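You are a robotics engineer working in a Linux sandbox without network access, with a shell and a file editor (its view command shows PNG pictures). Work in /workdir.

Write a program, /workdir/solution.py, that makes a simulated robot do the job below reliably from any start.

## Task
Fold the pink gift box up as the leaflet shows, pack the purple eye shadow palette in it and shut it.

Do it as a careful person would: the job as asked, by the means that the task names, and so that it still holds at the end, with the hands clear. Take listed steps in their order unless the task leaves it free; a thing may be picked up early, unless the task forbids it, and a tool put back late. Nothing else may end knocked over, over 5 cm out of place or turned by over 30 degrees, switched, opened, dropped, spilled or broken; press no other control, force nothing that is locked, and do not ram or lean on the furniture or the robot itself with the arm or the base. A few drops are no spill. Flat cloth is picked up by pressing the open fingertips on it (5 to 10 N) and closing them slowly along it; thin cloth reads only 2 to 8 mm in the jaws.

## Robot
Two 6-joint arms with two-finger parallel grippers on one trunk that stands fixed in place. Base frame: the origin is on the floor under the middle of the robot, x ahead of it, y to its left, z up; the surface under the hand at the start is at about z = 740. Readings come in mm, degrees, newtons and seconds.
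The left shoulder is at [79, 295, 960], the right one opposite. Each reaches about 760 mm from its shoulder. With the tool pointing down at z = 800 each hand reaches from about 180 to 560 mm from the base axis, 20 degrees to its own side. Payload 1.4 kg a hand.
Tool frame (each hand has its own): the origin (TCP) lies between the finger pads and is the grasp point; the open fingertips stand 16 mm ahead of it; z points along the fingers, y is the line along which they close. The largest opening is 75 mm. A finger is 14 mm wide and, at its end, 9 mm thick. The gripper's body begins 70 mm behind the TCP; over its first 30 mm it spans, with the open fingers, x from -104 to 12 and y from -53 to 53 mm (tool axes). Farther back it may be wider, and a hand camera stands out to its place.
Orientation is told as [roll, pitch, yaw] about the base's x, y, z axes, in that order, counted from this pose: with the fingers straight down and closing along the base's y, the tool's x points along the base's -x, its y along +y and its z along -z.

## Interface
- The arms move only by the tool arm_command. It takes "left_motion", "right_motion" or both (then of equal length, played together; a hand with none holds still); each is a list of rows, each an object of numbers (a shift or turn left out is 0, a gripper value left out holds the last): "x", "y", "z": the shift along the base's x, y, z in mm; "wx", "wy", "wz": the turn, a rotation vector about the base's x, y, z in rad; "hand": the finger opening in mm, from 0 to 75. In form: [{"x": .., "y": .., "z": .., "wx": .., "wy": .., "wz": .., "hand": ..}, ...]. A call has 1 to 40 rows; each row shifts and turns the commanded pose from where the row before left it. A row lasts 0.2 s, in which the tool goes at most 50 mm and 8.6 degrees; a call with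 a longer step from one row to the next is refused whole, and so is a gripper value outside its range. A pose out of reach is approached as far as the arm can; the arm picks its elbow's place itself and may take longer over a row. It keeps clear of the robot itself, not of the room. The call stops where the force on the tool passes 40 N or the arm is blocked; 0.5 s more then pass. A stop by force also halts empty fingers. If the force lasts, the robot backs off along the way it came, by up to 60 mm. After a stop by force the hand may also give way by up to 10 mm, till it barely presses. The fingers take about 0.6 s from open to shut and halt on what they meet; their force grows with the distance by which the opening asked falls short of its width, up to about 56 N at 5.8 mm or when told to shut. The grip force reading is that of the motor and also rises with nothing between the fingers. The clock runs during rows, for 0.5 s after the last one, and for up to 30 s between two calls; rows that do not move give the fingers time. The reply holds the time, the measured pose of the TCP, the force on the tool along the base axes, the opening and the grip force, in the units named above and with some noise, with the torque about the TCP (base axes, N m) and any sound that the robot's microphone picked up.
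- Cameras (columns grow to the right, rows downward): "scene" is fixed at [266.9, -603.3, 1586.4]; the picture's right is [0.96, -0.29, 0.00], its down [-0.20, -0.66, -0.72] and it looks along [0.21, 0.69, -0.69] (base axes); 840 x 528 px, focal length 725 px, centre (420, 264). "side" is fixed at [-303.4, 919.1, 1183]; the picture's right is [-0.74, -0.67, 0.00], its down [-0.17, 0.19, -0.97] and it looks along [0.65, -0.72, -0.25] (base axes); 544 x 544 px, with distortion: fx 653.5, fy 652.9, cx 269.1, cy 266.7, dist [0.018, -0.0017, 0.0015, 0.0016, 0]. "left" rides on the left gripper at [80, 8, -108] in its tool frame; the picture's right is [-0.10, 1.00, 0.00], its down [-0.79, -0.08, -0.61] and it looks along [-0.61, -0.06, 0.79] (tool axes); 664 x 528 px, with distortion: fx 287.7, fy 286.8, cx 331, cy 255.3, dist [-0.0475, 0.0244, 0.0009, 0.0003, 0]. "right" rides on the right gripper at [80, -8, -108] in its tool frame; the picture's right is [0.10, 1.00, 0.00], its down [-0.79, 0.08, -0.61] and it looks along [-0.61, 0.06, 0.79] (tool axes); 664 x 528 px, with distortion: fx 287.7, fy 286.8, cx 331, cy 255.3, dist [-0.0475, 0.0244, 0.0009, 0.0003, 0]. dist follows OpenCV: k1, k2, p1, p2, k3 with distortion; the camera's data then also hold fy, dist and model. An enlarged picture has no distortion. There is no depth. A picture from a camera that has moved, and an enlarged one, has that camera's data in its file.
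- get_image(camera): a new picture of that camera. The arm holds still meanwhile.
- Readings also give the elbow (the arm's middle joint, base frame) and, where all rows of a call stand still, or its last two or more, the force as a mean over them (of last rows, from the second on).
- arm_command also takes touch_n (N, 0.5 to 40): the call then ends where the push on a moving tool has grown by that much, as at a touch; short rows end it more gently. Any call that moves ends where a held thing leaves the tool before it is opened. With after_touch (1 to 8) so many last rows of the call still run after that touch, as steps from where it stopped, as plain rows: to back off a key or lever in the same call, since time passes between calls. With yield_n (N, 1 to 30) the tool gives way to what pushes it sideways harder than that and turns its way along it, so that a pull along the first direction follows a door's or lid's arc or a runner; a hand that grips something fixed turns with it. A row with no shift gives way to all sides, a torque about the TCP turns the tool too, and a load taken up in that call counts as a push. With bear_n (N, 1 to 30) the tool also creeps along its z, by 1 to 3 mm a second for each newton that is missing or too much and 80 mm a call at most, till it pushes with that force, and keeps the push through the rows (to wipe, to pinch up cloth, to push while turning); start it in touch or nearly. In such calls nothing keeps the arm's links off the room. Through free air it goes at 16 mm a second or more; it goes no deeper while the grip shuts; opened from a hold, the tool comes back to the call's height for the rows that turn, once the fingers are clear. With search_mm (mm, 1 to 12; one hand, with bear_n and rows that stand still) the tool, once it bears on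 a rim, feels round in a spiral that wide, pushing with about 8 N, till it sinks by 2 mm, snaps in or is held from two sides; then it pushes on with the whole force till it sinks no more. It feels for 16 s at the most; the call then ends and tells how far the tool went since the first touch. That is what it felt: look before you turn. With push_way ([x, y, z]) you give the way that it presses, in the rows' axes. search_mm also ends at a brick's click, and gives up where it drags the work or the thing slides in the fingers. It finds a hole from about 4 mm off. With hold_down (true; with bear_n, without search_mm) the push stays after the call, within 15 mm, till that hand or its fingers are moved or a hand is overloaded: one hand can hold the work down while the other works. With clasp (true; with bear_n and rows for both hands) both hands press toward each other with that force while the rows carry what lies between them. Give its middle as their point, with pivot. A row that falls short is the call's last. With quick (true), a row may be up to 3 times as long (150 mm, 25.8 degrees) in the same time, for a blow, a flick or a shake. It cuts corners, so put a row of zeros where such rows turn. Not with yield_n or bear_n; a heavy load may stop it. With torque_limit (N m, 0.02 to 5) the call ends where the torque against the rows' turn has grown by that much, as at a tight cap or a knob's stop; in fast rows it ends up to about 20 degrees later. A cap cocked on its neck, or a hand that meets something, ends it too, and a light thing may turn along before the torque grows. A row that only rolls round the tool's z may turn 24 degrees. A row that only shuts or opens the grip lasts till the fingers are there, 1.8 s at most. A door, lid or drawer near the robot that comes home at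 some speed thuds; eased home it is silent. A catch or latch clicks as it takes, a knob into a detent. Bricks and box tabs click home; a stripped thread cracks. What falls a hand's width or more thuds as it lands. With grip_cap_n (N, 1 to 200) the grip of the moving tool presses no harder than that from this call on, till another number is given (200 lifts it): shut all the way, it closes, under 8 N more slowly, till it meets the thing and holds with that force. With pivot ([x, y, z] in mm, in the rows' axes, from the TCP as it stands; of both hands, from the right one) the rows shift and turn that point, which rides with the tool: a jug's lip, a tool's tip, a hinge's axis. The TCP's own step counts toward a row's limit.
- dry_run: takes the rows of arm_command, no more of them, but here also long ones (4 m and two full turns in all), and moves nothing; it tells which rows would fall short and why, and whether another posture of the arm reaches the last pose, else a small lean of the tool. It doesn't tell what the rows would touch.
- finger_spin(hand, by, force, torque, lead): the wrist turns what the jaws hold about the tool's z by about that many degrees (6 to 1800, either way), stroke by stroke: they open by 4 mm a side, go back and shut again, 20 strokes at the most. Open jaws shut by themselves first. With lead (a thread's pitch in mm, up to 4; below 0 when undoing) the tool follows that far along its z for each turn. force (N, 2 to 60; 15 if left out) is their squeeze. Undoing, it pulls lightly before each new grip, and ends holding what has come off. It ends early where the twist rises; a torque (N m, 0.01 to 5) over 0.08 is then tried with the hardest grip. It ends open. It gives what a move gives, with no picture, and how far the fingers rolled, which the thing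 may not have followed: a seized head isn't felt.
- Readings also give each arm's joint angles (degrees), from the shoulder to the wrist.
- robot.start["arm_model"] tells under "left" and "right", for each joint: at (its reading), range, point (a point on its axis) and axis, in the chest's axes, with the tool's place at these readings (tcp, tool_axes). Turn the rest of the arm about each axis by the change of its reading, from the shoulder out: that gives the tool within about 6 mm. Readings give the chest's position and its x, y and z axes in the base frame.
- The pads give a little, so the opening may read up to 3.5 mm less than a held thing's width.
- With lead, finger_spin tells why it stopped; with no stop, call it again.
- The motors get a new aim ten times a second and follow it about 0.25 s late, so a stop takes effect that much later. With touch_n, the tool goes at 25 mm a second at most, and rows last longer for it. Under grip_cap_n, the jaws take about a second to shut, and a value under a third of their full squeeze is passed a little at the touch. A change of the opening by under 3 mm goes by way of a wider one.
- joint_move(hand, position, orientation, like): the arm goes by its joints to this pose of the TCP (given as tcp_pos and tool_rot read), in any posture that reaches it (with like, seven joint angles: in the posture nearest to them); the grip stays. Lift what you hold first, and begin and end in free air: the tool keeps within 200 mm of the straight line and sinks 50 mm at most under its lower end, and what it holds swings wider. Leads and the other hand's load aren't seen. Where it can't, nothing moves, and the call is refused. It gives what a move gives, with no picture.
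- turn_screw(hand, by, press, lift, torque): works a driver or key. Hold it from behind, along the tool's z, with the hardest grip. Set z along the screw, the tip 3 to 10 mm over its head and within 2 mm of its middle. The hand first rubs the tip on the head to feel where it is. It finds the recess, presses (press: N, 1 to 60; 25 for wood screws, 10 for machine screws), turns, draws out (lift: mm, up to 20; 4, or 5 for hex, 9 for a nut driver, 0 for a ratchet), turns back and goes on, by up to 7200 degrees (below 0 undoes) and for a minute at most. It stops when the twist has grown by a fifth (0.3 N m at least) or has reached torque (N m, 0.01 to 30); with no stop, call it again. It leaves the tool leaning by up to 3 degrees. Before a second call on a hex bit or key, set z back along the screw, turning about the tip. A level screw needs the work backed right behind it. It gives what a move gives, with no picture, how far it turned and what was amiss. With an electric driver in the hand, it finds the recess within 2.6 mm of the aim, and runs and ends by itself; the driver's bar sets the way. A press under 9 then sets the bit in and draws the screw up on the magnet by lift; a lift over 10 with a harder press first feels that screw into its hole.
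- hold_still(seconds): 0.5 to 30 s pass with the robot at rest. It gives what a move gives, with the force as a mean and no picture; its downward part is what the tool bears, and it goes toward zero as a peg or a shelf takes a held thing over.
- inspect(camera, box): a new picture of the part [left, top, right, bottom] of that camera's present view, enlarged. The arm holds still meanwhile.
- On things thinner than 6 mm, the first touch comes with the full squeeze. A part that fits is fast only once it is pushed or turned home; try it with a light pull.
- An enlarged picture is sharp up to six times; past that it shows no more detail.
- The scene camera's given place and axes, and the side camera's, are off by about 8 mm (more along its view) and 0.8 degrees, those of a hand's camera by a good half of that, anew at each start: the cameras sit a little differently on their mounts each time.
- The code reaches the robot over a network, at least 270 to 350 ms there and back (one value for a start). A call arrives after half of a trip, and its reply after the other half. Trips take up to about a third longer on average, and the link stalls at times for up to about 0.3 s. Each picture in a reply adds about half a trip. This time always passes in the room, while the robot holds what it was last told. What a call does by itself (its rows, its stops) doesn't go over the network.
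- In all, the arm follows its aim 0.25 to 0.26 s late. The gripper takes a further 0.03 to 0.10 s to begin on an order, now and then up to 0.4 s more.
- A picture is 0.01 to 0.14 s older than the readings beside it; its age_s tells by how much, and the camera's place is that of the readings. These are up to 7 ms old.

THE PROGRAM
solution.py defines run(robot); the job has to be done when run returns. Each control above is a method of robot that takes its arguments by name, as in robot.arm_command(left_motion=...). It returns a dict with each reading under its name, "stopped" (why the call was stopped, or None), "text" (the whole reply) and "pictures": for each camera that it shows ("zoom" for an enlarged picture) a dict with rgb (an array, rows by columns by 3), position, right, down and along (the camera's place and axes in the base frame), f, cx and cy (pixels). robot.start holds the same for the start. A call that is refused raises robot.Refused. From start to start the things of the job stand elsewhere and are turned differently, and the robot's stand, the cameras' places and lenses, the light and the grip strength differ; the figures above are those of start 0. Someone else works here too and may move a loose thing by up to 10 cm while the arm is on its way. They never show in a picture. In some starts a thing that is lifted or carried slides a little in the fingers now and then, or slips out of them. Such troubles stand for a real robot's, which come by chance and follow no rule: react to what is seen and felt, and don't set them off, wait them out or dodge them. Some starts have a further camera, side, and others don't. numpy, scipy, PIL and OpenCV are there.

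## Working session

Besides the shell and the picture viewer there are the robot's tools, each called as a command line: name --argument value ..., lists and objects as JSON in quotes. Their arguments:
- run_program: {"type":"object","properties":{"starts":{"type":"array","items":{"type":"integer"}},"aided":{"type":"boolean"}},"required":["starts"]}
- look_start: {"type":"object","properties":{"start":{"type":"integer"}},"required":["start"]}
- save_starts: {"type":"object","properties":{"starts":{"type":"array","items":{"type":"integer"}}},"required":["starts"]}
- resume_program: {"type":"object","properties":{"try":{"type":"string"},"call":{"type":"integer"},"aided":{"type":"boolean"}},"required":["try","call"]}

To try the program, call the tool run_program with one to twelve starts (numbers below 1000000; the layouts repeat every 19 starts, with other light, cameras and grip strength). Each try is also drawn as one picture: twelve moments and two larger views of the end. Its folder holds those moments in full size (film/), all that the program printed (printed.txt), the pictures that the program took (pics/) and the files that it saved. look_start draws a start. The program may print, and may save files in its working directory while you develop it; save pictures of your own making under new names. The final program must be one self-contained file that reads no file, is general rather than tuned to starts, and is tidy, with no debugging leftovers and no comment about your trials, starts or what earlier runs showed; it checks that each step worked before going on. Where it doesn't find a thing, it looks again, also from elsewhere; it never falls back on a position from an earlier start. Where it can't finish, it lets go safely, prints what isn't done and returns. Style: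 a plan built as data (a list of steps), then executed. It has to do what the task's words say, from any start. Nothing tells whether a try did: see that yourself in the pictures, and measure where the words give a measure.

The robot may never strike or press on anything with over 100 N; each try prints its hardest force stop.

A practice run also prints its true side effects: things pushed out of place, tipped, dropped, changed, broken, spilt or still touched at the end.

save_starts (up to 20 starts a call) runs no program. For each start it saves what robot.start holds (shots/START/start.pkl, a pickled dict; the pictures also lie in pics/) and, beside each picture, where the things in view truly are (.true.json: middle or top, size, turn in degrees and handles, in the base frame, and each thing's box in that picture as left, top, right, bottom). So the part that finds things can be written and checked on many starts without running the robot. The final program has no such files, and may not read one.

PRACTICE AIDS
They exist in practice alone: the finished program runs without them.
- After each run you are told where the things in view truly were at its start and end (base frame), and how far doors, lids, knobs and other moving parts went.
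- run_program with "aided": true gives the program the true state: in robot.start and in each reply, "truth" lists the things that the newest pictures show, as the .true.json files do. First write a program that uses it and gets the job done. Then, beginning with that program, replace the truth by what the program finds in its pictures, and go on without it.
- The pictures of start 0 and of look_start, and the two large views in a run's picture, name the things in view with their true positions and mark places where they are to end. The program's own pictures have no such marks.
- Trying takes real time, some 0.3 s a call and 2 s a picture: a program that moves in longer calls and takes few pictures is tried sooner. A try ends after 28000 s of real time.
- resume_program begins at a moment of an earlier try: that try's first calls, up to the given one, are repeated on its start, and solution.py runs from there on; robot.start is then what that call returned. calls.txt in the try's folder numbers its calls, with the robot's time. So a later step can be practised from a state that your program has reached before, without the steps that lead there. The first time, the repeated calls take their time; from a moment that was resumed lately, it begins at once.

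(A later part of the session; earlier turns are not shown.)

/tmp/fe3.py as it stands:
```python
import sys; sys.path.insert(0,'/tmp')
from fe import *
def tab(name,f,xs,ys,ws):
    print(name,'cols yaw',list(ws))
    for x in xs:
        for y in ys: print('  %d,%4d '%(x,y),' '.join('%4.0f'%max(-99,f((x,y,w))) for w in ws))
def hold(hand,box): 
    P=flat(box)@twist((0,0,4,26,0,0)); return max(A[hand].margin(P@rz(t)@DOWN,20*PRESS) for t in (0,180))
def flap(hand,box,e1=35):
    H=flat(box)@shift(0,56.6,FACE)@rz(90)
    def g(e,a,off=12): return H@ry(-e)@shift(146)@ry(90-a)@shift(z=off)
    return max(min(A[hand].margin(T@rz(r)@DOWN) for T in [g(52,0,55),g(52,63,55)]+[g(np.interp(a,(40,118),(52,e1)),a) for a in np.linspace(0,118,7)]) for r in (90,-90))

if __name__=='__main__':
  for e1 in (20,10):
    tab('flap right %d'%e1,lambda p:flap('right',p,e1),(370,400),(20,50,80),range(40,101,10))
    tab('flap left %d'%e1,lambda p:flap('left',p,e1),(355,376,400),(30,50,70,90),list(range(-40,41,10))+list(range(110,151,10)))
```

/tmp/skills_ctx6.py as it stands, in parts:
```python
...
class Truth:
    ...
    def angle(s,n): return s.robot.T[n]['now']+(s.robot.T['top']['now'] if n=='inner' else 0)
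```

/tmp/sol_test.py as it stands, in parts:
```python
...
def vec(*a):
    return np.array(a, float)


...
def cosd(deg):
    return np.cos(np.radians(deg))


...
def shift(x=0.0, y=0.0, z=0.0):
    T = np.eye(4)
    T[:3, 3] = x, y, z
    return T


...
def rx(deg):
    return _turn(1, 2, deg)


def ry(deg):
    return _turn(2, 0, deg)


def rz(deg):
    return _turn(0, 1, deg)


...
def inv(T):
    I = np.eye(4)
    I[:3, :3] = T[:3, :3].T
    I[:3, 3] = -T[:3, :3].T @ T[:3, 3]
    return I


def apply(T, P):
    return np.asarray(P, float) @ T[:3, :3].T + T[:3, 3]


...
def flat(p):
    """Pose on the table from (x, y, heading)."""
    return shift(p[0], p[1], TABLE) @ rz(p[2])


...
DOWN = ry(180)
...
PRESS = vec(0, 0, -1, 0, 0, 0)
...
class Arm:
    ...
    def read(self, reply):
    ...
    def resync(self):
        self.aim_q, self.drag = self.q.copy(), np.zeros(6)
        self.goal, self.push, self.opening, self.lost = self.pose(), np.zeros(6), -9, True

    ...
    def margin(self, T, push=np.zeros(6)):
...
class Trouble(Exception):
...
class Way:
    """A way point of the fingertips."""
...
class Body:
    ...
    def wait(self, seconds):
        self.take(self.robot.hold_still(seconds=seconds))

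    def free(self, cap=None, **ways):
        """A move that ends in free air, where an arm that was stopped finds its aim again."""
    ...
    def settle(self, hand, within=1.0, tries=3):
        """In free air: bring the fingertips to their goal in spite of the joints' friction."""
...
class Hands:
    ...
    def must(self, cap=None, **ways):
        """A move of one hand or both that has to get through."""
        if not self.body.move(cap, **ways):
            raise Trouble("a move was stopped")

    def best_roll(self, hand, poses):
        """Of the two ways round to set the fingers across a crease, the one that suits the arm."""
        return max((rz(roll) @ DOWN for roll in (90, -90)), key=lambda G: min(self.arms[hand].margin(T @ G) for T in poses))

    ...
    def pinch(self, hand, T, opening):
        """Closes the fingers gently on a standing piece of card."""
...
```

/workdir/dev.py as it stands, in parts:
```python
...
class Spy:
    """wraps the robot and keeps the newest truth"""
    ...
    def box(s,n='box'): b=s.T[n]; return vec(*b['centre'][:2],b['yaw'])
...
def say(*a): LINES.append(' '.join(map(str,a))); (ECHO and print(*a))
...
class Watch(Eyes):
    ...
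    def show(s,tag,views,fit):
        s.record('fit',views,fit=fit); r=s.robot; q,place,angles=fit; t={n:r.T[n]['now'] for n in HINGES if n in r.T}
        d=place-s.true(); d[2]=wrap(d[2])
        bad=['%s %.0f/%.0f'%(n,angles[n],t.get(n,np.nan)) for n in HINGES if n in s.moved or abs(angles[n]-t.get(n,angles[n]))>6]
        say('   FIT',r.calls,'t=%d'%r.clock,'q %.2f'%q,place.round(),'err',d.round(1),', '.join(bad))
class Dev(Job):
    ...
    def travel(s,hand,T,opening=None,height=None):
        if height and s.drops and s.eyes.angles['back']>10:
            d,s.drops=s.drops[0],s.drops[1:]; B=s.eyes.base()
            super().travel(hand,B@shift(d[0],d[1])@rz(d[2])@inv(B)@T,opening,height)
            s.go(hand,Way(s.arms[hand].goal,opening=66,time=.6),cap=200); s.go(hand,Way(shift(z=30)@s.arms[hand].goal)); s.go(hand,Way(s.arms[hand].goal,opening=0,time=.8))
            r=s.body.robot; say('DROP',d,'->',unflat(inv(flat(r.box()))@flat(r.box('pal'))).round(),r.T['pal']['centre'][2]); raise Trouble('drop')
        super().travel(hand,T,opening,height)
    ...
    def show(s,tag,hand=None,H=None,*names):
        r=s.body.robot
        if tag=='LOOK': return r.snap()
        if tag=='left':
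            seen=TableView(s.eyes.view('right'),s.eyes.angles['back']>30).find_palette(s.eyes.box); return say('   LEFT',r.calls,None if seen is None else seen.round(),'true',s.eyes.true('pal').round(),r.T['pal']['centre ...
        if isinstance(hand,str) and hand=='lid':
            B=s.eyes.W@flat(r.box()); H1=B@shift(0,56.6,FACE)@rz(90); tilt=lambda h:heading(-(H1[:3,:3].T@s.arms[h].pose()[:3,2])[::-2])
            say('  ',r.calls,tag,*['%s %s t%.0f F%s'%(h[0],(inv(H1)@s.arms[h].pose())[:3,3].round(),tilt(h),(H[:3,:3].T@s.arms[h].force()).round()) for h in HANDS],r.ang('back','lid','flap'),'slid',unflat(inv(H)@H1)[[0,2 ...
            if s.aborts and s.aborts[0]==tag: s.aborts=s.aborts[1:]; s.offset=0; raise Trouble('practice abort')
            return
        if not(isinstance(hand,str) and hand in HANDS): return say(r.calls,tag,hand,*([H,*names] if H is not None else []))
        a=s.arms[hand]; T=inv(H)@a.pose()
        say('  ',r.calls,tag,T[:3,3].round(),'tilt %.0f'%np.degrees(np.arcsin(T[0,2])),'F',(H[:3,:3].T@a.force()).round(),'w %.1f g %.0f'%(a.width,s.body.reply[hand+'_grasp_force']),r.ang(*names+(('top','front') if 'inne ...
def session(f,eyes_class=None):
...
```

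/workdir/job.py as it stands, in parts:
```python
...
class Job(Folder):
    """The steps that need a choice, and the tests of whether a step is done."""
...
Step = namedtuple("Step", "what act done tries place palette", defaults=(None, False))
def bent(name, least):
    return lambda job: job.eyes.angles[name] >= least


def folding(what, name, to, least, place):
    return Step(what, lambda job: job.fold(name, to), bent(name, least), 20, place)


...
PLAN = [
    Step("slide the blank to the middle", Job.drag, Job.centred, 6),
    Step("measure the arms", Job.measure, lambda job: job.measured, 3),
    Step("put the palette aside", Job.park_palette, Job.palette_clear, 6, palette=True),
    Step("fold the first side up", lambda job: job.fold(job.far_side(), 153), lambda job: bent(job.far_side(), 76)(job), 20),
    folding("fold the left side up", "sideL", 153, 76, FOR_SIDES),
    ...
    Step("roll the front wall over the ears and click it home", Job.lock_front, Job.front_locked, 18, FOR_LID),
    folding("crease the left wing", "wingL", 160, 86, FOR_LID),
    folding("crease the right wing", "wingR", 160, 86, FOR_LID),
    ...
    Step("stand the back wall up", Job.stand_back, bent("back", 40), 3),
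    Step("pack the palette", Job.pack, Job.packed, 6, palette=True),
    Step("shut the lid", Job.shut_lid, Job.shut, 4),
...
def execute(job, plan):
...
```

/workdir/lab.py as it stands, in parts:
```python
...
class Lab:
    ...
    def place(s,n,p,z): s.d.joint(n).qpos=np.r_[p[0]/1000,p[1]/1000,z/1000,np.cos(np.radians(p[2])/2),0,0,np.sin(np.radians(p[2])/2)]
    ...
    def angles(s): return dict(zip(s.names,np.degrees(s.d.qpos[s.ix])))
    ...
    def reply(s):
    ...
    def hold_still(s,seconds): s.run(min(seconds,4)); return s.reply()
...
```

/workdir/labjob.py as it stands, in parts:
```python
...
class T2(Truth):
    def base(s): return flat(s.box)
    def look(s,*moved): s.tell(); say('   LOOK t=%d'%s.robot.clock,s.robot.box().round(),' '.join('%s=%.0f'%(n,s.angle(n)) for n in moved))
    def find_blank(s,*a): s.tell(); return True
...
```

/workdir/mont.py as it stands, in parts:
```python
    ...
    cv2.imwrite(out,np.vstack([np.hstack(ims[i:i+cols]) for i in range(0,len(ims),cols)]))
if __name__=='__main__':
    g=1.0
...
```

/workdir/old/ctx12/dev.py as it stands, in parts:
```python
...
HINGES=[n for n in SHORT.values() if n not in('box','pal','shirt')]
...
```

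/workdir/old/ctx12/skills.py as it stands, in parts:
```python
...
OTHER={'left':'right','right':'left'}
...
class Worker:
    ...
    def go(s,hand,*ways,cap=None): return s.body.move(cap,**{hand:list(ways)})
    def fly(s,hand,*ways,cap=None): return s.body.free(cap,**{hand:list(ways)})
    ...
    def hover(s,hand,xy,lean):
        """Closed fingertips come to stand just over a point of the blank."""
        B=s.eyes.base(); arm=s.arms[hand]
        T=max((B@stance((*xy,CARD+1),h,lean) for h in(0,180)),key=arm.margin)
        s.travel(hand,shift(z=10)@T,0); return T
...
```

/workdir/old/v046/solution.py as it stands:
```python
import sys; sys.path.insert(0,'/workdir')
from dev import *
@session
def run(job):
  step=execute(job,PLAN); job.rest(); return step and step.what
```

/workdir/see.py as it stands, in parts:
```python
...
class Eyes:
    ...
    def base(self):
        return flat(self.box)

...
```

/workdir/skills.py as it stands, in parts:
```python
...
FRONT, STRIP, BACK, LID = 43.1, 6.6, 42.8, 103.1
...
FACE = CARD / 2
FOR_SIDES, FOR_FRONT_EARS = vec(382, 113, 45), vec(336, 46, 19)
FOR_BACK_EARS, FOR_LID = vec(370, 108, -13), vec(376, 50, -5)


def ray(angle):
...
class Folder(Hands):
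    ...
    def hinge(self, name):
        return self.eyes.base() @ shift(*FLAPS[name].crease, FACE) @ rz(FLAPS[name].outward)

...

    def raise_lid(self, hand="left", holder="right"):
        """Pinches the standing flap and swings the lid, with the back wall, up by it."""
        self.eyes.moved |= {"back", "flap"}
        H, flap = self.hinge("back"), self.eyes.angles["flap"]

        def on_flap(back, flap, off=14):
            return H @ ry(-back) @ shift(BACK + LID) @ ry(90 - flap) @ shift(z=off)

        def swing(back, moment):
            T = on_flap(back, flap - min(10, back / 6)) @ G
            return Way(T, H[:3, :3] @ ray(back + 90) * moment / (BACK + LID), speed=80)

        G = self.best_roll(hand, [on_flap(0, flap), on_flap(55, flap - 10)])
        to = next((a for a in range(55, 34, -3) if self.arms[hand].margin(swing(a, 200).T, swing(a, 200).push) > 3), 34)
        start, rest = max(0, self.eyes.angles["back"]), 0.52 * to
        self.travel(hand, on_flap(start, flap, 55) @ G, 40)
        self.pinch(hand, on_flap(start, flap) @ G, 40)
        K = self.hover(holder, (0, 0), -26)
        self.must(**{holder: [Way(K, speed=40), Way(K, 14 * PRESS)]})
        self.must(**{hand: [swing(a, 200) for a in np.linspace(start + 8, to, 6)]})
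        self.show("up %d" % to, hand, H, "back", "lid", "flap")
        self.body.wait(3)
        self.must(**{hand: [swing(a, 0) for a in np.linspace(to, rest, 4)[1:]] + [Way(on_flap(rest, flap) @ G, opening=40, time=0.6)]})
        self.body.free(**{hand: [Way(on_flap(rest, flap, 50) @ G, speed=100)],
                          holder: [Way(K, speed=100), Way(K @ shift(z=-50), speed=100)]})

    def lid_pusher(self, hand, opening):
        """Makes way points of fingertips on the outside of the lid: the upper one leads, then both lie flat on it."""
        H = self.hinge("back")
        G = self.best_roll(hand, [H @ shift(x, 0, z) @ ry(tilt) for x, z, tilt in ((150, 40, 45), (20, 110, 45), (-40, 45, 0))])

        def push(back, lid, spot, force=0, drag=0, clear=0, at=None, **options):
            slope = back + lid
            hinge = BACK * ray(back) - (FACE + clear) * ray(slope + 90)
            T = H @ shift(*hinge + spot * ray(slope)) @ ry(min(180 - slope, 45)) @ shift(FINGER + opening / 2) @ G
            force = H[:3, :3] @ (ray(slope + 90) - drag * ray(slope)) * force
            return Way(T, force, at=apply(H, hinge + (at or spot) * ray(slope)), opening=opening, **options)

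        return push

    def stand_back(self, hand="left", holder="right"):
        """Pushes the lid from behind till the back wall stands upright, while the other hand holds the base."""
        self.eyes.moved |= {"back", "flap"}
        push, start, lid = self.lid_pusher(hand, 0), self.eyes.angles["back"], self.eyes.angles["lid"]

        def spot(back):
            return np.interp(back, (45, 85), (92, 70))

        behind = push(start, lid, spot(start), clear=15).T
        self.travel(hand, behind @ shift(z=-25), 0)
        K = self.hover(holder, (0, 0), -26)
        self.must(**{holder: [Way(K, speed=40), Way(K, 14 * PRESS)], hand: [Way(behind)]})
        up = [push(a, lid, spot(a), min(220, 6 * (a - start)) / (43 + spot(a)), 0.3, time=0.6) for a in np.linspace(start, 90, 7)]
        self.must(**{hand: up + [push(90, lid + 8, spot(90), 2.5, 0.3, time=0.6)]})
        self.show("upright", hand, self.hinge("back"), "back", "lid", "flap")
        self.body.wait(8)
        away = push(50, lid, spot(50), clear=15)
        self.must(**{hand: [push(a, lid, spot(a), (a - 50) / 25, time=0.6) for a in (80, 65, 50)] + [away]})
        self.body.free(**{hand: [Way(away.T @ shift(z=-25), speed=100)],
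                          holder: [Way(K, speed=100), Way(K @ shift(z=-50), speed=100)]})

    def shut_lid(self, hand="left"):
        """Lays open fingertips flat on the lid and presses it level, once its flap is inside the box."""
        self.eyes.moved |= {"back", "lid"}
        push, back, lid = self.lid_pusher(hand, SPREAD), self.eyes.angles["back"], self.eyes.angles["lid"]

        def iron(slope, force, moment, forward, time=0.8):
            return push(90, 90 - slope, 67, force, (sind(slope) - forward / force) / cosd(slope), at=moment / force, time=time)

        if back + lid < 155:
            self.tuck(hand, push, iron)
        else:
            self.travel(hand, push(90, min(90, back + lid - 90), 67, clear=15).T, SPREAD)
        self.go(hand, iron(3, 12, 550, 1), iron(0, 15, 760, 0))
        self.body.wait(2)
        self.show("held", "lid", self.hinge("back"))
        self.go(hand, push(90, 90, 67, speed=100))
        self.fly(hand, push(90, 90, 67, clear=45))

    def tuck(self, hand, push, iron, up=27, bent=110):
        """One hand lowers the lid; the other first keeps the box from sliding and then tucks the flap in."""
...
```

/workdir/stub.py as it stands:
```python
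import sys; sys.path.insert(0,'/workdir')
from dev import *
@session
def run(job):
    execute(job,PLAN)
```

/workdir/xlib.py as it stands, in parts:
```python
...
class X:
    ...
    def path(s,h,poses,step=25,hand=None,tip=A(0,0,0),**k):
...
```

```bash
cd /workdir && export OMP_NUM_THREADS=1 && cat > /tmp/fe4.py <<'E'
import sys; sys.path.insert(0,'/tmp')
from fe3 import *
def flap(hand,box,e1,phi):
    H=flat(box)@shift(0,56.6,FACE)@rz(90)
    def g(e,a,off=0): return H@ry(-e)@shift(146)@ry(90-a)@shift(z=13)@rx(phi)@shift(z=off)
    return max(min(A[hand].margin(T@rz(r)@DOWN) for T in [g(52,0,42),g(52,63,38)]+[g(np.interp(a,(30,118),(52,e1)),a) for a in np.linspace(0,118,7)]) for r in (90,-90))
for e1,phi in ((35,-15),(25,-15),(35,-25),(25,-25)):
    tab('flap left %d %d'%(e1,phi),lambda p:flap('left',p,e1,phi),(355,376,400),(30,50,70),list(range(-30,41,10)))
E
python /tmp/fe4.py
```

```text
flap left 35 -15 cols yaw [-30, -20, -10, 0, 10, 20, 30, 40]
  355,  30    17   25   16    2   -7  -10  -10  -14
  355,  50    14   24   22    7   -2   -9   -7  -11
  355,  70    12   24   26   13    2   -5   -3  -11
  376,  30    13   24   17    1   -9  -13  -12  -17
  376,  50    11   24   23    7   -4  -11   -9  -13
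  376,  70     8   22   26   12    1   -7   -5  -10
  400,  30     7   24   17   -0  -11  -15  -15  -20
  400,  50     5   22   24    6   -6  -14  -11  -16
  400,  70     2   19   25   12   -2  -10   -8  -13
flap left 25 -15 cols yaw [-30, -20, -10, 0, 10, 20, 30, 40]
  355,  30    17   31   28   22   12    5    1  -11
  355,  50    14   27   31   25   16    9    1  -11
  355,  70    12   24   33   27   21   12    1  -11
  376,  30    13   28   28   22   11    3    3   -2
  376,  50    11   25   31   24   15    7    5    1
  376,  70     8   22   33   27   20   11    5    1
  400,  30     7   25   27   21    9    1    1   -4
  400,  50     5   22   30   24   14    5    2   -1
  400,  70     2   19   32   26   18    9    2    2
flap left 35 -25 cols yaw [-30, -20, -10, 0, 10, 20, 30, 40]
  355,  30    26   22   23   15    1   -7  -11  -18
  355,  50    27   23   23   21    6   -6  -11  -18
  355,  70    28   23   22   26   11   -6  -11  -18
  376,  30    27   23   23   16    1   -0  -10  -14
  376,  50    28   23   22   22    6   -5  -10  -11
  376,  70    26   24   22   25   11   -1   -8  -11
  400,  30    28   23   22   17   -0   -4  -10  -16
  400,  50    26   24   22   24    5   -7   -6  -13
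  400,  70    23   25   22   24   11   -2   -2  -10
flap left 25 -25 cols yaw [-30, -20, -10, 0, 10, 20, 30, 40]
  355,  30    35   32   31   33   14   -6  -18  -23
  355,  50    32   33   31   32   14   -6  -18  -23
  355,  70    28   34   31   32   14   -6  -18  -23
  376,  30    33   33   31   32   21    2   -6  -11
  376,  50    29   34   31   32   26    2   -6  -11
  376,  70    26   35   31   31   30    2   -6  -11
  400,  30    29   34   31   32   21    8   -0   -7
  400,  50    26   35   31   31   26   13    0   -6
  400,  70    23   36   32   31   31   17    0   -6
```

```bash
cd /workdir && export OMP_NUM_THREADS=1 && cat /tmp/ed.py && python - <<'E'
import re
s=open('skills.py').read()
a=s.index('    def raise_lid('); b=s.index('    def lid_pusher(')
s=s[:a]+s[b:]
a=s.index('    def stand_back('); b=s.index('    def shut_lid(')
s=s[:a]+'''    def stand_back(self, hand="left", holder="right"):
        """One hand tips the box by its front wall, so that the other gets behind the lid and can push the back wall upright."""
        self.eyes.moved.add("back")
        push, start, lid = self.lid_pusher(hand, 0), max(0, self.eyes.angles["back"]), self.eyes.angles["lid"]
        edge, crease = self.hinge("front") @ shift(FACE, 0, -FACE), self.hinge("back")[:3, 3]
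        G = shift(-FACE - STRIP / 2, 0, 21) @ self.best_roll(holder, [edge @ ry(tip) @ shift(z=21) for tip in (0, 45)])

        def pair(back, moment=0, clear=0, flex=0):
            tipped, spot = edge @ ry(max(0, 45 - back)), np.interp(back, (45, 85), (92, 70))
            way = push(max(45, back), lid + flex, spot, moment / (BACK + spot), 0.3, clear, time=0.6)
            way.T = shift(*apply(tipped @ inv(edge), crease) - crease) @ way.T
            hold = Way(tipped @ G, -way.push[:3], at=way.T[:3, 3], time=0.6)
            hold.push += PRESS * np.interp(back, (35, 50), (3, 8))
            return way, hold

        def both(pairs):
            self.must(**dict(zip((hand, holder), zip(*pairs))))

        self.travel(holder, shift(z=40) @ edge @ G, 36)
        self.go(holder, Way(edge @ G), Way(edge @ G, opening=14, time=0.8), Way(edge @ G, opening=5, time=0.8), cap=200)
        self.show("hold", holder, self.hinge("front"), "inner")
        if self.arms[holder].width < 6:
            raise Trouble("the fingers missed the front wall")
        behind, hold = pair(start, clear=18)
        self.must(**{holder: [hold]})
        self.show("tipped", holder, self.hinge("front"), "inner", "back", "lid")
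        self.travel(hand, behind.T @ shift(z=-65), 0)
        self.must(**{hand: [behind]})
        both([pair(a, min(220, 6 * (a - start)) if start > 10 else 220 * (a > start)) for a in np.linspace(start, 90, 11)] + [pair(90, 280, flex=8)])
        self.show("upright", hand, self.hinge("back"), "back", "lid", "flap")
        self.body.wait(8)
        both([pair(80, 135), pair(65, 70), pair(50), pair(50, clear=15)])
        self.go(holder, Way(edge @ G, speed=100), Way(edge @ G, opening=36, time=0.8))
        self.body.free(**{hand: [Way(self.arms[hand].goal @ shift(z=-65), speed=100)], holder: [Way(shift(z=45) @ edge @ G, speed=100)]})

    def on_lid(self, back):
        """The frame of the lid's crease, turned with the lid, when the back wall stands at this angle."""
        return self.hinge("back") @ ry(-back) @ shift(BACK) @ ry(-self.eyes.angles["lid"])

    def turn_wing(self, name, to):
        """Pinches a wing of the raised lid from above and turns it in with the wrist, while the other hand holds the base."""
        self.eyes.moved |= {name, "back"}
        hand, side = ("left", 1) if name == "wingR" else ("right", -1)
        H = self.on_lid(self.eyes.angles["back"]) @ shift(73, -side * 72) @ rz(-side * 90)
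        holder, rest, back = OTHER[hand], max(0, self.eyes.angles[name]), 0.58 * to + 3

        def grip(angle, off=0):
            return H @ ry(-angle) @ shift(self.reach) @ rx(-side * 90) @ ry(self.lean) @ shift(z=off) @ DOWN

        K = self.hover(holder, (0, 0), -26)
        self.travel(hand, grip(rest, 45), 36)
        self.body.settle(hand)
        self.pinch(hand, grip(rest), 36)
        self.show("pinch", hand, H, name, "back", "lid", "flap")
        turn = [Way(grip(angle), moment=-H[:3, 1] * 130, speed=100) for angle in np.linspace(rest + 18, to, 9)]
        self.must(**{holder: [Way(K, speed=40), Way(K, 18 * PRESS)], hand: [Way(grip(rest), time=1.8)] + turn})
        self.show("bent", hand, H, name, "back", "lid", "flap")
        self.body.wait(9)
        self.go(hand, *[Way(grip(angle), speed=100) for angle in np.linspace(to - 10, back, 5)])
        self.body.free(**{holder: [Way(K, time=1.2), Way(K @ shift(z=-50), speed=100)],
                          hand: [Way(grip(back), opening=26, time=0.6), Way(grip(back, 45), speed=100)]})

    reach, lean = 32, 20

    def turn_flap(self, to=118, low=28, hand="left"):
        """Pinches the flap and turns it in; as the wrist alone cannot turn so far, the box rocks back meanwhile."""
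        self.eyes.moved |= {"flap", "back"}
        H, up, rest, back = self.hinge("back"), self.eyes.angles["back"], max(0, self.eyes.angles["flap"]), 0.54 * to

        def grip(wall, flap, off=0):
            return self.on_lid(wall) @ shift(LID) @ ry(90 - flap) @ shift(z=14) @ rx(-20) @ shift(z=off)

        G = self.best_roll(hand, [grip(up, rest), grip(low, to)])

        def turn(flap, begin, moment):
            wall = np.interp(flap, (begin, to), (up, low))
            return Way(grip(wall, flap) @ G, (0, 0, -moment / (BACK + LID) / cosd(wall)), moment=-H[:3, 1] * moment, speed=80)

        self.travel(hand, grip(up, rest, 45) @ G, 40)
        self.body.settle(hand, 2)
        self.pinch(hand, grip(up, rest) @ G, 40)
        self.show("pinch", hand, H, "flap", "back", "lid")
        self.must(**{hand: [turn(flap, rest, 200) for flap in np.linspace(rest + 14, to, 7)]})
        self.show("bent", hand, H, "flap", "back", "lid")
        self.body.wait(8)
        self.go(hand, *[turn(flap, back, 200 * (flap - back) / (to - back)) for flap in np.linspace(to, back, 5)[1:]])
        self.fly(hand, Way(grip(up, back) @ G, opening=40, time=0.6), Way(grip(up, back, 42) @ G, speed=100))

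'''+s[b:]
s=s.replace('FOR_BACK_EARS, FOR_LID = vec(370, 108, -13), vec(376, 50, -5)\n','FOR_BACK_EARS, FOR_LID = vec(370, 108, -13), vec(376, 50, -5)\nFOR_RIGHT_WING, FOR_LEFT_WING = vec(392, 35, 30), vec(395, 70, 145)\n')
open('skills.py','w').write(s)
s=open('job.py').read()
a=s.index('    folding("crease the left wing"'); b=s.index('    Step("pack the palette"')
s=s[:a]+'''    Step("stand the back wall up", Job.stand_back, bent("back", 44), 5, FOR_LID),
    Step("fold the right wing in", lambda job: job.turn_wing("wingR", 157), bent("wingR", 86), 5, FOR_RIGHT_WING),
    Step("fold the left wing in", lambda job: job.turn_wing("wingL", 157), bent("wingL", 86), 5, FOR_LEFT_WING),
    Step("fold the flap in", Job.turn_flap, bent("flap", 56), 5, FOR_LID),
'''+s[b:]
open('job.py','w').write(s)
E
cat > /tmp/l2.py <<'E'
import sys; sys.path.insert(0,'/workdir')
import dev; from dev import *; from lab import Lab
dev.ECHO=True
class T2(Watch):
    def tell(s):
        s.robot.hold_still(seconds=.5); r=s.robot; s.box=r.box()+s.noise(); s.angles={n:r.T[n]['now'] for n in HINGES}; s.palette=r.box('pal')
    noise=staticmethod(lambda:0)
    def find_box(s):
        s.tell(); say('   LOOK t=%d'%s.robot.clock,s.robot.box().round(),'tilt %.0f'%s.robot.T['box']['tilt'],' '.join('%s=%.0f'%(n,s.angles[n]) for n in ('front','top','inner','back','lid','wingR','wingL','flap'))); return True
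    def find_palette(s): return True
TRAY=dict(sideL=89.4,sideR=89.4,fearL=89.5,fearR=89.5,bearL=89.4,bearR=89.4,front=89.5,top=90,inner=90)
def lab(box,ang={},pal=(440,-157,33),err=0,seed=0,**k):
    sim=Lab(box,{**TRAY,**ang},**k); sim.place('pal',pal,749); sim.start=sim.reply(); robot=Spy(sim); body=Body(robot); rs=np.random.RandomState(seed)
    for a in body.arms.values():
        a.cal=np.zeros(25); a.cal[12:15]=rs.randn(3)*err; a.resync(); a.lost=False; a.opening=75
    job=Dev(body,T2(body)); robot.job=job; robot.snap=lambda:0; job.measured=True; job.eyes.tell(); job.rest(); return sim,job
if __name__=='__main__':
    sim,job=lab(FOR_LID); execute(job,PLAN[14:18])
E
time python /tmp/l2.py 2>&1 | cut -c1-200
```

```text
import re
def sub(f,a,b):
    s=open('/workdir/'+f).read(); assert s.count(a)==1,(f,a,s.count(a)); open('/workdir/'+f,'w').write(s.replace(a,b))
def between(f,a,z,b):
    s=open('/workdir/'+f).read(); i=s.index(a); k=s.index(z,i) if z else len(s); open('/workdir/'+f,'w').write(s[:i]+b+s[k:])
3 step stand the back wall up
   5 hold [-3. -1. 19.] tilt 0 F [-0.  0. -1.] w 9.3 g 41 inner=90.1 top=90.1 front=90.0
   6 tipped [13. -1. 15.] tilt -45 F [ 1.  0. -2.] w 9.3 g 41 inner=90.1 back=-0.5 lid=-0.3 top=90.1 front=90.0
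   9 upright [ -3.  -1. 107.] tilt -45 F [-2.  0. -1.] w 0.0 g 0 back=90.5 lid=7.0 flap=0.0
   LOOK t=48 [378.  50.  -5.] tilt 0 front=90 top=90 inner=90 back=50 lid=-0 wingR=-0 wingL=-0 flap=-0
16 move [392.  35.  30.]
   LOOK t=67 [391.  35.  30.] tilt 0 front=90 top=90 inner=90 back=50 lid=-0 wingR=-0 wingL=-0 flap=-0
26 step fold the right wing in
   32 pinch [31. -1.  0.] tilt -20 F [-0. -0. -0.] w 2.8 g 56 wingR=0.0 back=50.2 lid=-0.4 flap=-0.0
   NOTE 33 ['HIT flap-lbody 6.4']
   33 bent [-28.   4.   8.] tilt 19 F [ 1. -2.  1.] w 2.7 g 56 wingR=154.5 back=49.8 lid=-0.0 flap=-4.6
   LOOK t=104 [391.  34.  31.] tilt 0 front=90 top=90 inner=90 back=50 lid=-0 wingR=90 wingL=-0 flap=-0
39 move [395.  70. 145.]
   LOOK t=127 [395.  71. 145.] tilt 0 front=90 top=90 inner=90 back=50 lid=-0 wingR=90 wingL=-0 flap=-0
50 step fold the left wing in
   56 pinch [32.  1.  0.] tilt -20 F [-0.  0. -0.] w 2.8 g 56 wingL=-0.0 back=50.4 lid=-0.2 flap=-0.0
   57 bent [-24.  -6.   6.] tilt 20 F [-2. -1.  2.] w 2.7 g 56 wingL=151.8 back=50.2 lid=-1.2 flap=-0.2
   LOOK t=162 [395.  63. 144.] tilt 0 front=90 top=90 inner=90 back=50 lid=-0 wingR=90 wingL=89 flap=-0
63 move [376.  50.  -5.]
   LOOK t=189 [377.  48.  -5.] tilt 0 front=90 top=90 inner=90 back=50 lid=-0 wingR=90 wingL=89 flap=-0
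74 step fold the flap in
   76 pinch [101.  -0. 122.] tilt -37 F [-0.  0. -0.] w 2.8 g 56 flap=-0.2 back=50.4 lid=-0.3
   77 bent [118.  -1.  75.] tilt 51 F [-0.  1. -0.] w 2.8 g 55 flap=117.3 back=49.4 lid=2.3
   LOOK t=213 [378.  49.  -5.] tilt 0 front=90 top=90 inner=90 back=50 lid=-0 wingR=90 wingL=89 flap=68
The box is folded, the palette is in it and the lid is shut.
real	1m3.796s
user	1m3.630s
sys	0m0.124s
```

```bash
cd /workdir && cp stub.py solution.py
```

```text
(no output)
```

run_program --starts '[211,212,213,214]' --aided true

```text
start 211: the program ran to its end; ended at 1675 s after 601 calls; force stops 0; side effects: none; picture: runs/060_start211/film.png
truly, at the start (base frame, mm): pink gift box middle [491.0, 48.0, 741.0], turned -30.0 degrees; purple eye shadow palette middle [400.0, -135.0, 749.0], turned -95.0 degrees; pink gift box inside top [492.0, 50.0, 743.0], turned -30.0 degrees; pink gift box left side middle [406.0, 98.0, 741.0], turned to -0.0 degrees (shut 90.0, open 0.0); pink gift box left front ear middle [366.0, 29.0, 741.0], turned to -0.0 degrees (shut 90.0, open 0.0); pink gift box left back ear middle [446.0, 165.0, 741.0], turned to 0.0 degrees (shut 90.0, open 0.0); pink gift box inner wall middle [426.0, -62.0, 741.0], turned to 0.0 degrees (shut 90.0, open 0.0); pink gift box wall top middle [438.0, -41.0, 741.0], turned to -0.0 degrees (shut 90.0, open 0.0); pink gift box front wall middle [451.0, -19.0, 741.0], turned to -0.0 degrees (shut 90.0, open 0.0); pink gift box left lid wing middle [493.0, 225.0, 741.0], turned to 0.0 degrees (shut 90.0, open 0.0); pink gift box back wall middle [530.0, 116.0, 741.0], turned to -0.0 degrees (shut 90.0, open 0.0); pink gift box right front ear middle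 [534.0, -71.0, 741.0], turned to -0.0 degrees (shut 90.0, open 0.0); pink gift box lid middle [567.0, 179.0, 741.0], turned to -0.0 degrees (shut 90.0, open 0.0); pink gift box right side middle [575.0, -1.0, 741.0], turned to -0.0 degrees (shut 90.0, open 0.0); folded lilac t-shirt middle [469.0, -384.0, 769.0], turned -89.0 degrees; pink gift box right back ear middle [614.0, 66.0, 741.0], turned to 0.0 degrees (shut 90.0, open 0.0)
truly, at the end (base frame, mm): pink gift box middle [384.0, 51.0, 741.0], turned -3.0 degrees; purple eye shadow palette middle [379.0, 53.0, 752.0], turned 177.0 degrees; pink gift box inside top [384.0, 53.0, 743.0], turned -3.0 degrees; folded lilac t-shirt middle [469.0, -384.0, 769.0], turned -89.0 degrees; folded lilac t-shirt middle [486.0, -379.0, 749.0], turned -91.0 degrees; pink gift box left back ear middle [334.0, 107.0, 763.0], turned to 89.3 degrees (shut 90.0, open 0.0); pink gift box back wall middle [387.0, 109.0, 763.0], turned to 87.1 degrees (shut 90.0, open 0.0); pink gift box wall top middle [381.0, -3.0, 785.0], turned to 86.2 degrees (shut 90.0, open 0.0); pink gift box right back ear middle [439.0, 102.0, 763.0], turned to 89.3 degrees (shut 90.0, open 0.0); pink gift box front wall middle [381.0, -6.0, 763.0], turned to 89.3 degrees (shut 90.0, open 0.0); pink gift box lid middle [384.0, 58.0, 783.0], turned to 94.2 degrees (shut 90.0, open 0.0); pink gift box left front ear middle [332.0, 0.0, 763.0], turned to 89.5 degrees (shut 90.0, open 0.0); pink gift box inner wall middle [381.0, 1.0, 764.0], turned to 92.8 degrees (shut 90.0, open 0.0); pink gift box lid flap middle [382.0, 6.0, 765.0], turned to 85.3 degrees (shut 90.0, open 0.0); pink gift box left lid wing middle [312.0, 59.0, 768.0], turned to 89.3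 degrees (shut 90.0, open 0.0); pink gift box right front ear middle [431.0, -5.0, 763.0], turned to 89.5 degrees (shut 90.0, open 0.0)
truly, parts that move: pink gift box left side turns from 90 (shut) to 0 (open) degrees: -0 at the start, -0 to 138.5 on the way, 89.4 at the end; pink gift box left front ear turns from 90 (shut) to 0 (open) degrees: -0 at the start, -8.6 to 133.9 on the way, 89.5 at the end; pink gift box left back ear turns from 90 (shut) to 0 (open) degrees: 0 at the start, -8.5 to 155.1 on the way, 89.3 at the end; pink gift box inner wall turns from 90 (shut) to 0 (open) degrees: 0 at the start, -0.2 to 110 on the way, 92.8 at the end; pink gift box wall top turns from 90 (shut) to 0 (open) degrees: -0 at the start, -0.3 to 97.3 on the way, 86.2 at the end; pink gift box front wall turns from 90 (shut) to 0 (open) degrees: -0 at the start, -0.8 to 90.5 on the way, 89.3 at the end; pink gift box left lid wing turns from 90 (shut) to 0 (open) degrees: 0 at the start, -0.4 to 151.4 on the way, 89.3 at the end; pink gift box back wall turns from 90 (shut) to 0 (open) degrees: -0 at the start, -1 to 90.6 on the way, 87.1 at the end
The box is folded, the palette is in it and the lid is shut.

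start 212: the program ran to its end; ended at 182 s after 88 calls; force stops 0; side effects: none; picture: runs/060_start212/film.png
truly, at the start (base frame, mm): pink gift box middle [273.0, 123.0, 741.0], turned -31.0 degrees; purple eye shadow palette middle [321.0, -181.0, 749.0], turned 144.0 degrees; pink gift box inside top [274.0, 125.0, 743.0], turned -31.0 degrees; pink gift box right front ear middle [315.0, 4.0, 741.0], turned to -0.0 degrees (shut 90.0, open 0.0); pink gift box inner wall middle [207.0, 14.0, 741.0], turned to 0.0 degrees (shut 90.0, open 0.0); pink gift box wall top middle [219.0, 35.0, 741.0], turned to -0.0 degrees (shut 90.0, open 0.0); pink gift box front wall middle [232.0, 56.0, 741.0], turned to -0.0 degrees (shut 90.0, open 0.0); pink gift box right side middle [357.0, 72.0, 741.0], turned to -0.0 degrees (shut 90.0, open 0.0); pink gift box back wall middle [313.0, 190.0, 741.0], turned to -0.0 degrees (shut 90.0, open 0.0); pink gift box right back ear middle [397.0, 139.0, 741.0], turned to 0.0 degrees (shut 90.0, open 0.0); pink gift box left side middle [189.0, 174.0, 741.0], turned to -0.0 degrees (shut 90.0, open 0.0); pink gift box left back ear middle [229.0, 240.0, 741.0], turned to 0.0 degrees (shut 90.0, open 0.0); pink gift box left front ear middle [147.0, 105.0, 741.0], turned to -0.0 degrees (shut 90.0, open 0.0); pink gift box lid middle [351.0, 253.0, 741.0], turned to -0.0 degrees (shut 90.0, open 0.0); pink gift box right lid wing middle [427.0, 209.0, 741.0], turned to 0.0 degrees (shut 90.0, open 0.0); pink gift box left lid wing middle [277.0, 300.0, 741.0], turned to 0.0 degrees (shut 90.0, open 0.0)
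truly, at the end (base frame, mm): pink gift box middle [301.0, 94.0, 742.0], turned -35.0 degrees; purple eye shadow palette middle [321.0, -181.0, 749.0], turned 144.0 degrees; pink gift box inside top [302.0, 96.0, 743.0], turned -35.0 degrees; pink gift box left lid wing middle [319.0, 270.0, 742.0], turned to 0.1 degrees (shut 90.0, open 0.0); pink gift box lid flap middle [429.0, 273.0, 742.0], turned to 0.0 degrees (shut 90.0, open 0.0); pink gift box lid middle [389.0, 217.0, 742.0], turned to 0.1 degrees (shut 90.0, open 0.0); pink gift box left back ear middle [266.0, 214.0, 742.0], turned to 0.0 degrees (shut 90.0, open 0.0); folded lilac t-shirt middle [369.0, -434.0, 769.0], turned -89.0 degrees; pink gift box back wall middle [346.0, 158.0, 742.0], turned to -0.0 degrees (shut 90.0, open 0.0); lilac t-shirt middle [448.0, 548.0, 788.0]; white washing basket middle [425.0, 540.0, 785.0], turned 180.0 degrees; folded lilac t-shirt middle [386.0, -429.0, 749.0], turned -91.0 degrees; pink gift box right lid wing middle [462.0, 169.0, 742.0], turned to 0.2 degrees (shut 90.0, open 0.0); pink gift box left side middle [221.0, 151.0, 742.0], turned to 0.0 degrees (shut 90.0, open 0.0); pink gift box right back ear middle [426.0, 101.0, 742.0], turned to 0.1 degrees (shut 90.0, open 0.0); pink gift box right front ear middle [334.0, -28.0, 742.0], turned to 0.1 degrees (shut 90.0, open 0.0)
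truly, parts that move: pink gift box right front ear turns from 90 (shut) to 0 (open) degrees: -0 at the start, -0 to 0.1 on the way, 0.1 at the end; pink gift box inner wall turns from 90 (shut) to 0 (open) degrees: 0 at the start, 0 to 0 on the way, 0 at the end; pink gift box wall top turns from 90 (shut) to 0 (open) degrees: -0 at the start, -0 to -0 on the way, -0 at the end; pink gift box front wall turns from 90 (shut) to 0 (open) degrees: -0 at the start, -0 to -0 on the way, 0 at the end; pink gift box right side turns from 90 (shut) to 0 (open) degrees: -0 at the start, -0 to -0 on the way, 0 at the end; pink gift box back wall turns from 90 (shut) to 0 (open) degrees: -0 at the start, -0.1 to -0 on the way, -0 at the end; pink gift box right back ear turns from 90 (shut) to 0 (open) degrees: 0 at the start, 0 to 0.1 on the way, 0.1 at the end; pink gift box left side turns from 90 (shut) to 0 (open) degrees: -0 at the start, -0 to 0.1 on the way, 0 at the end
Stopped, because it did not work in 6 tries. Not done: slide the blank to the middle; measure the arms; put the palette aside; fold the first side up; fold the left side up; fold the right side up; turn the left front ear in; turn the right front ear in; turn the left back ear in; turn the right back ear in; lift the inner wall; raise the front wall; crease the top of the front wall; roll the front wall over the ears and click it home; stand the back wall up; fold the right wing in; fold the left wing in; fold the flap in; pack the palette; shut the lid.

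start 213: the program ran to its end; ended at 1377 s after 479 calls; force stops 0; side effects: none; picture: runs/060_start213/film.png
truly, at the start (base frame, mm): pink gift box middle [513.0, 2.0, 741.0], turned 29.0 degrees; purple eye shadow palette middle [430.0, -174.0, 749.0], turned 120.0 degrees; pink gift box inside top [512.0, 4.0, 743.0], turned 29.0 degrees; pink gift box left front ear middle [466.0, -115.0, 741.0], turned to -0.0 degrees (shut 90.0, open 0.0); pink gift box left side middle [427.0, -45.0, 741.0], turned to -0.0 degrees (shut 90.0, open 0.0); pink gift box left back ear middle [389.0, 23.0, 741.0], turned to 0.0 degrees (shut 90.0, open 0.0); pink gift box left lid wing middle [362.0, 95.0, 741.0], turned to 0.0 degrees (shut 90.0, open 0.0); pink gift box front wall middle [550.0, -66.0, 741.0], turned to -0.0 degrees (shut 90.0, open 0.0); pink gift box wall top middle [562.0, -88.0, 741.0], turned to -0.0 degrees (shut 90.0, open 0.0); pink gift box inner wall middle [574.0, -110.0, 741.0], turned to 0.0 degrees (shut 90.0, open 0.0); pink gift box lid flap middle [406.0, 195.0, 741.0], turned to 0.0 degrees (shut 90.0, open 0.0); pink gift box lid middle [439.0, 135.0, 741.0], turned to -0.0 degrees (shut 90.0, open 0.0); pink gift box back wall middle [475.0, 71.0, 741.0], turned to -0.0 degrees (shut 90.0, open 0.0); pink gift box right front ear middle [637.0, -21.0, 741.0], turned to -0.0 degrees (shut 90.0, open 0.0); pink gift box right lid wing middle [515.0, 179.0, 741.0], turned to 0.0 degrees (shut 90.0, open 0.0); folded lilac t-shirt middle [469.0, -484.0, 769.0], turned -89.0 degrees
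truly, at the end (base frame, mm): pink gift box middle [390.0, 42.0, 741.0], turned -4.0 degrees; purple eye shadow palette middle [391.0, 42.0, 752.0], turned -4.0 degrees; pink gift box inside top [390.0, 43.0, 743.0], turned -4.0 degrees; pink gift box left back ear middle [341.0, 99.0, 763.0], turned to 89.3 degrees (shut 90.0, open 0.0); pink gift box back wall middle [394.0, 99.0, 763.0], turned to 87.1 degrees (shut 90.0, open 0.0); lilac t-shirt middle [548.0, 498.0, 788.0]; white washing basket middle [525.0, 490.0, 785.0], turned 180.0 degrees; pink gift box right back ear middle [446.0, 91.0, 763.0], turned to 89.3 degrees (shut 90.0, open 0.0); pink gift box wall top middle [386.0, -12.0, 785.0], turned to 87.6 degrees (shut 90.0, open 0.0); pink gift box lid middle [390.0, 49.0, 783.0], turned to 94.2 degrees (shut 90.0, open 0.0); folded lilac t-shirt middle [469.0, -484.0, 769.0], turned -89.0 degrees; pink gift box left lid wing middle [318.0, 52.0, 768.0], turned to 90.1 degrees (shut 90.0, open 0.0); pink gift box front wall middle [386.0, -15.0, 763.0], turned to 89.3 degrees (shut 90.0, open 0.0); pink gift box left front ear middle [336.0, -8.0, 763.0], turned to 89.5 degrees (shut 90.0, open 0.0); pink gift box left side middle [313.0, 47.0, 763.0], turned to 89.4 degrees (shut 90.0, open 0.0); pink gift box inner wall middle [386.0, -8.0, 764.0], turned to 91.5 degrees (shut 90.0, open 0.0)
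truly, parts that move: pink gift box left front ear turns from 90 (shut) to 0 (open) degrees: -0 at the start, -7.1 to 133.7 on the way, 89.5 at the end; pink gift box left side turns from 90 (shut) to 0 (open) degrees: -0 at the start, -0 to 137.8 on the way, 89.4 at the end; pink gift box left back ear turns from 90 (shut) to 0 (open) degrees: 0 at the start, -7.1 to 153 on the way, 89.3 at the end; pink gift box left lid wing turns from 90 (shut) to 0 (open) degrees: 0 at the start, 0 to 152.4 on the way, 90.1 at the end; pink gift box front wall turns from 90 (shut) to 0 (open) degrees: -0 at the start, -1.7 to 90.7 on the way, 89.3 at the end; pink gift box wall top turns from 90 (shut) to 0 (open) degrees: -0 at the start, -0.1 to 96.2 on the way, 87.6 at the end; pink gift box inner wall turns from 90 (shut) to 0 (open) degrees: 0 at the start, 0 to 109.5 on the way, 91.5 at the end; pink gift box lid flap turns from 90 (shut) to 0 (open) degrees: 0 at the start, -8.8 to 139.3 on the way, 85.3 at the end
The box is folded, the palette is in it and the lid is shut.

start 214: the program ran to its end; ended at 1462 s after 519 calls; force stops 0; side effects: none; picture: runs/060_start214/film.png
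truly, at the start (base frame, mm): pink gift box middle [384.0, 36.0, 741.0], turned 40.0 degrees; purple eye shadow palette middle [224.0, -192.0, 749.0], turned 172.0 degrees; pink gift box inside top [383.0, 37.0, 743.0], turned 40.0 degrees; pink gift box back wall middle [334.0, 96.0, 741.0], turned to -0.0 degrees (shut 90.0, open 0.0); pink gift box lid middle [288.0, 152.0, 741.0], turned to -0.0 degrees (shut 90.0, open 0.0); pink gift box left back ear middle [259.0, 33.0, 741.0], turned to 0.0 degrees (shut 90.0, open 0.0); pink gift box left lid wing middle [219.0, 98.0, 741.0], turned to 0.0 degrees (shut 90.0, open 0.0); pink gift box left side middle [309.0, -27.0, 741.0], turned to -0.0 degrees (shut 90.0, open 0.0); pink gift box right back ear middle [410.0, 158.0, 741.0], turned to 0.0 degrees (shut 90.0, open 0.0); pink gift box right lid wing middle [353.0, 210.0, 741.0], turned to 0.0 degrees (shut 90.0, open 0.0); pink gift box right side middle [460.0, 99.0, 741.0], turned to -0.0 degrees (shut 90.0, open 0.0); pink gift box lid flap middle [244.0, 205.0, 741.0], turned to 0.0 degrees (shut 90.0, open 0.0); pink gift box front wall middle [434.0, -24.0, 741.0], turned to -0.0 degrees (shut 90.0, open 0.0); pink gift box left front ear middle [360.0, -89.0, 741.0], turned to -0.0 degrees (shut 90.0, open 0.0); pink gift box wall top middle [450.0, -44.0, 741.0], turned to -0.0 degrees (shut 90.0, open 0.0); pink gift box right front ear middle [511.0, 37.0, 741.0], turned to -0.0 degrees (shut 90.0, open 0.0)
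truly, at the end (base frame, mm): pink gift box middle [379.0, 42.0, 741.0], turned -5.0 degrees; purple eye shadow palette middle [378.0, 43.0, 752.0], turned 175.0 degrees; pink gift box inside top [379.0, 44.0, 743.0], turned -5.0 degrees; folded lilac t-shirt middle [369.0, -434.0, 769.0], turned -89.0 degrees; lilac t-shirt middle [448.0, 548.0, 788.0]; folded lilac t-shirt middle [386.0, -429.0, 749.0], turned -91.0 degrees; white washing basket middle [425.0, 540.0, 785.0], turned 180.0 degrees; pink gift box left back ear middle [331.0, 99.0, 763.0], turned to 89.3 degrees (shut 90.0, open 0.0); pink gift box back wall middle [384.0, 99.0, 763.0], turned to 87.1 degrees (shut 90.0, open 0.0); pink gift box right back ear middle [435.0, 91.0, 763.0], turned to 89.3 degrees (shut 90.0, open 0.0); pink gift box wall top middle [375.0, -12.0, 785.0], turned to 88.5 degrees (shut 90.0, open 0.0); pink gift box lid middle [380.0, 49.0, 783.0], turned to 94.0 degrees (shut 90.0, open 0.0); pink gift box front wall middle [374.0, -15.0, 763.0], turned to 89.3 degrees (shut 90.0, open 0.0); pink gift box left lid wing middle [307.0, 53.0, 768.0], turned to 89.6 degrees (shut 90.0, open 0.0); pink gift box left front ear middle [325.0, -7.0, 763.0], turned to 89.5 degrees (shut 90.0, open 0.0); pink gift box inner wall middle [375.0, -8.0, 763.0], turned to 90.6 degrees (shut 90.0, open 0.0)
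truly, parts that move: pink gift box back wall turns from 90 (shut) to 0 (open) degrees: -0 at the start, -1.9 to 90.6 on the way, 87.1 at the end; pink gift box lid turns from 90 (shut) to 0 (open) degrees: -0 at the start, -1.9 to 94.1 on the way, 94 at the end; pink gift box left back ear turns from 90 (shut) to 0 (open) degrees: 0 at the start, -7.7 to 154.4 on the way, 89.3 at the end; pink gift box left lid wing turns from 90 (shut) to 0 (open) degrees: 0 at the start, 0 to 151.9 on the way, 89.6 at the end; pink gift box left side turns from 90 (shut) to 0 (open) degrees: -0 at the start, -0 to 138.1 on the way, 89.4 at the end; pink gift box right back ear turns from 90 (shut) to 0 (open) degrees: 0 at the start, -6.8 to 152.4 on the way, 89.3 at the end; pink gift box right lid wing turns from 90 (shut) to 0 (open) degrees: 0 at the start, -1.1 to 150.7 on the way, 89 at the end; pink gift box right side turns from 90 (shut) to 0 (open) degrees: -0 at the start, -0 to 137.6 on the way, 89.6 at the end
measure the arms: the pictures of the blank do not agree
The box is folded, the palette is in it and the lid is shut.
```

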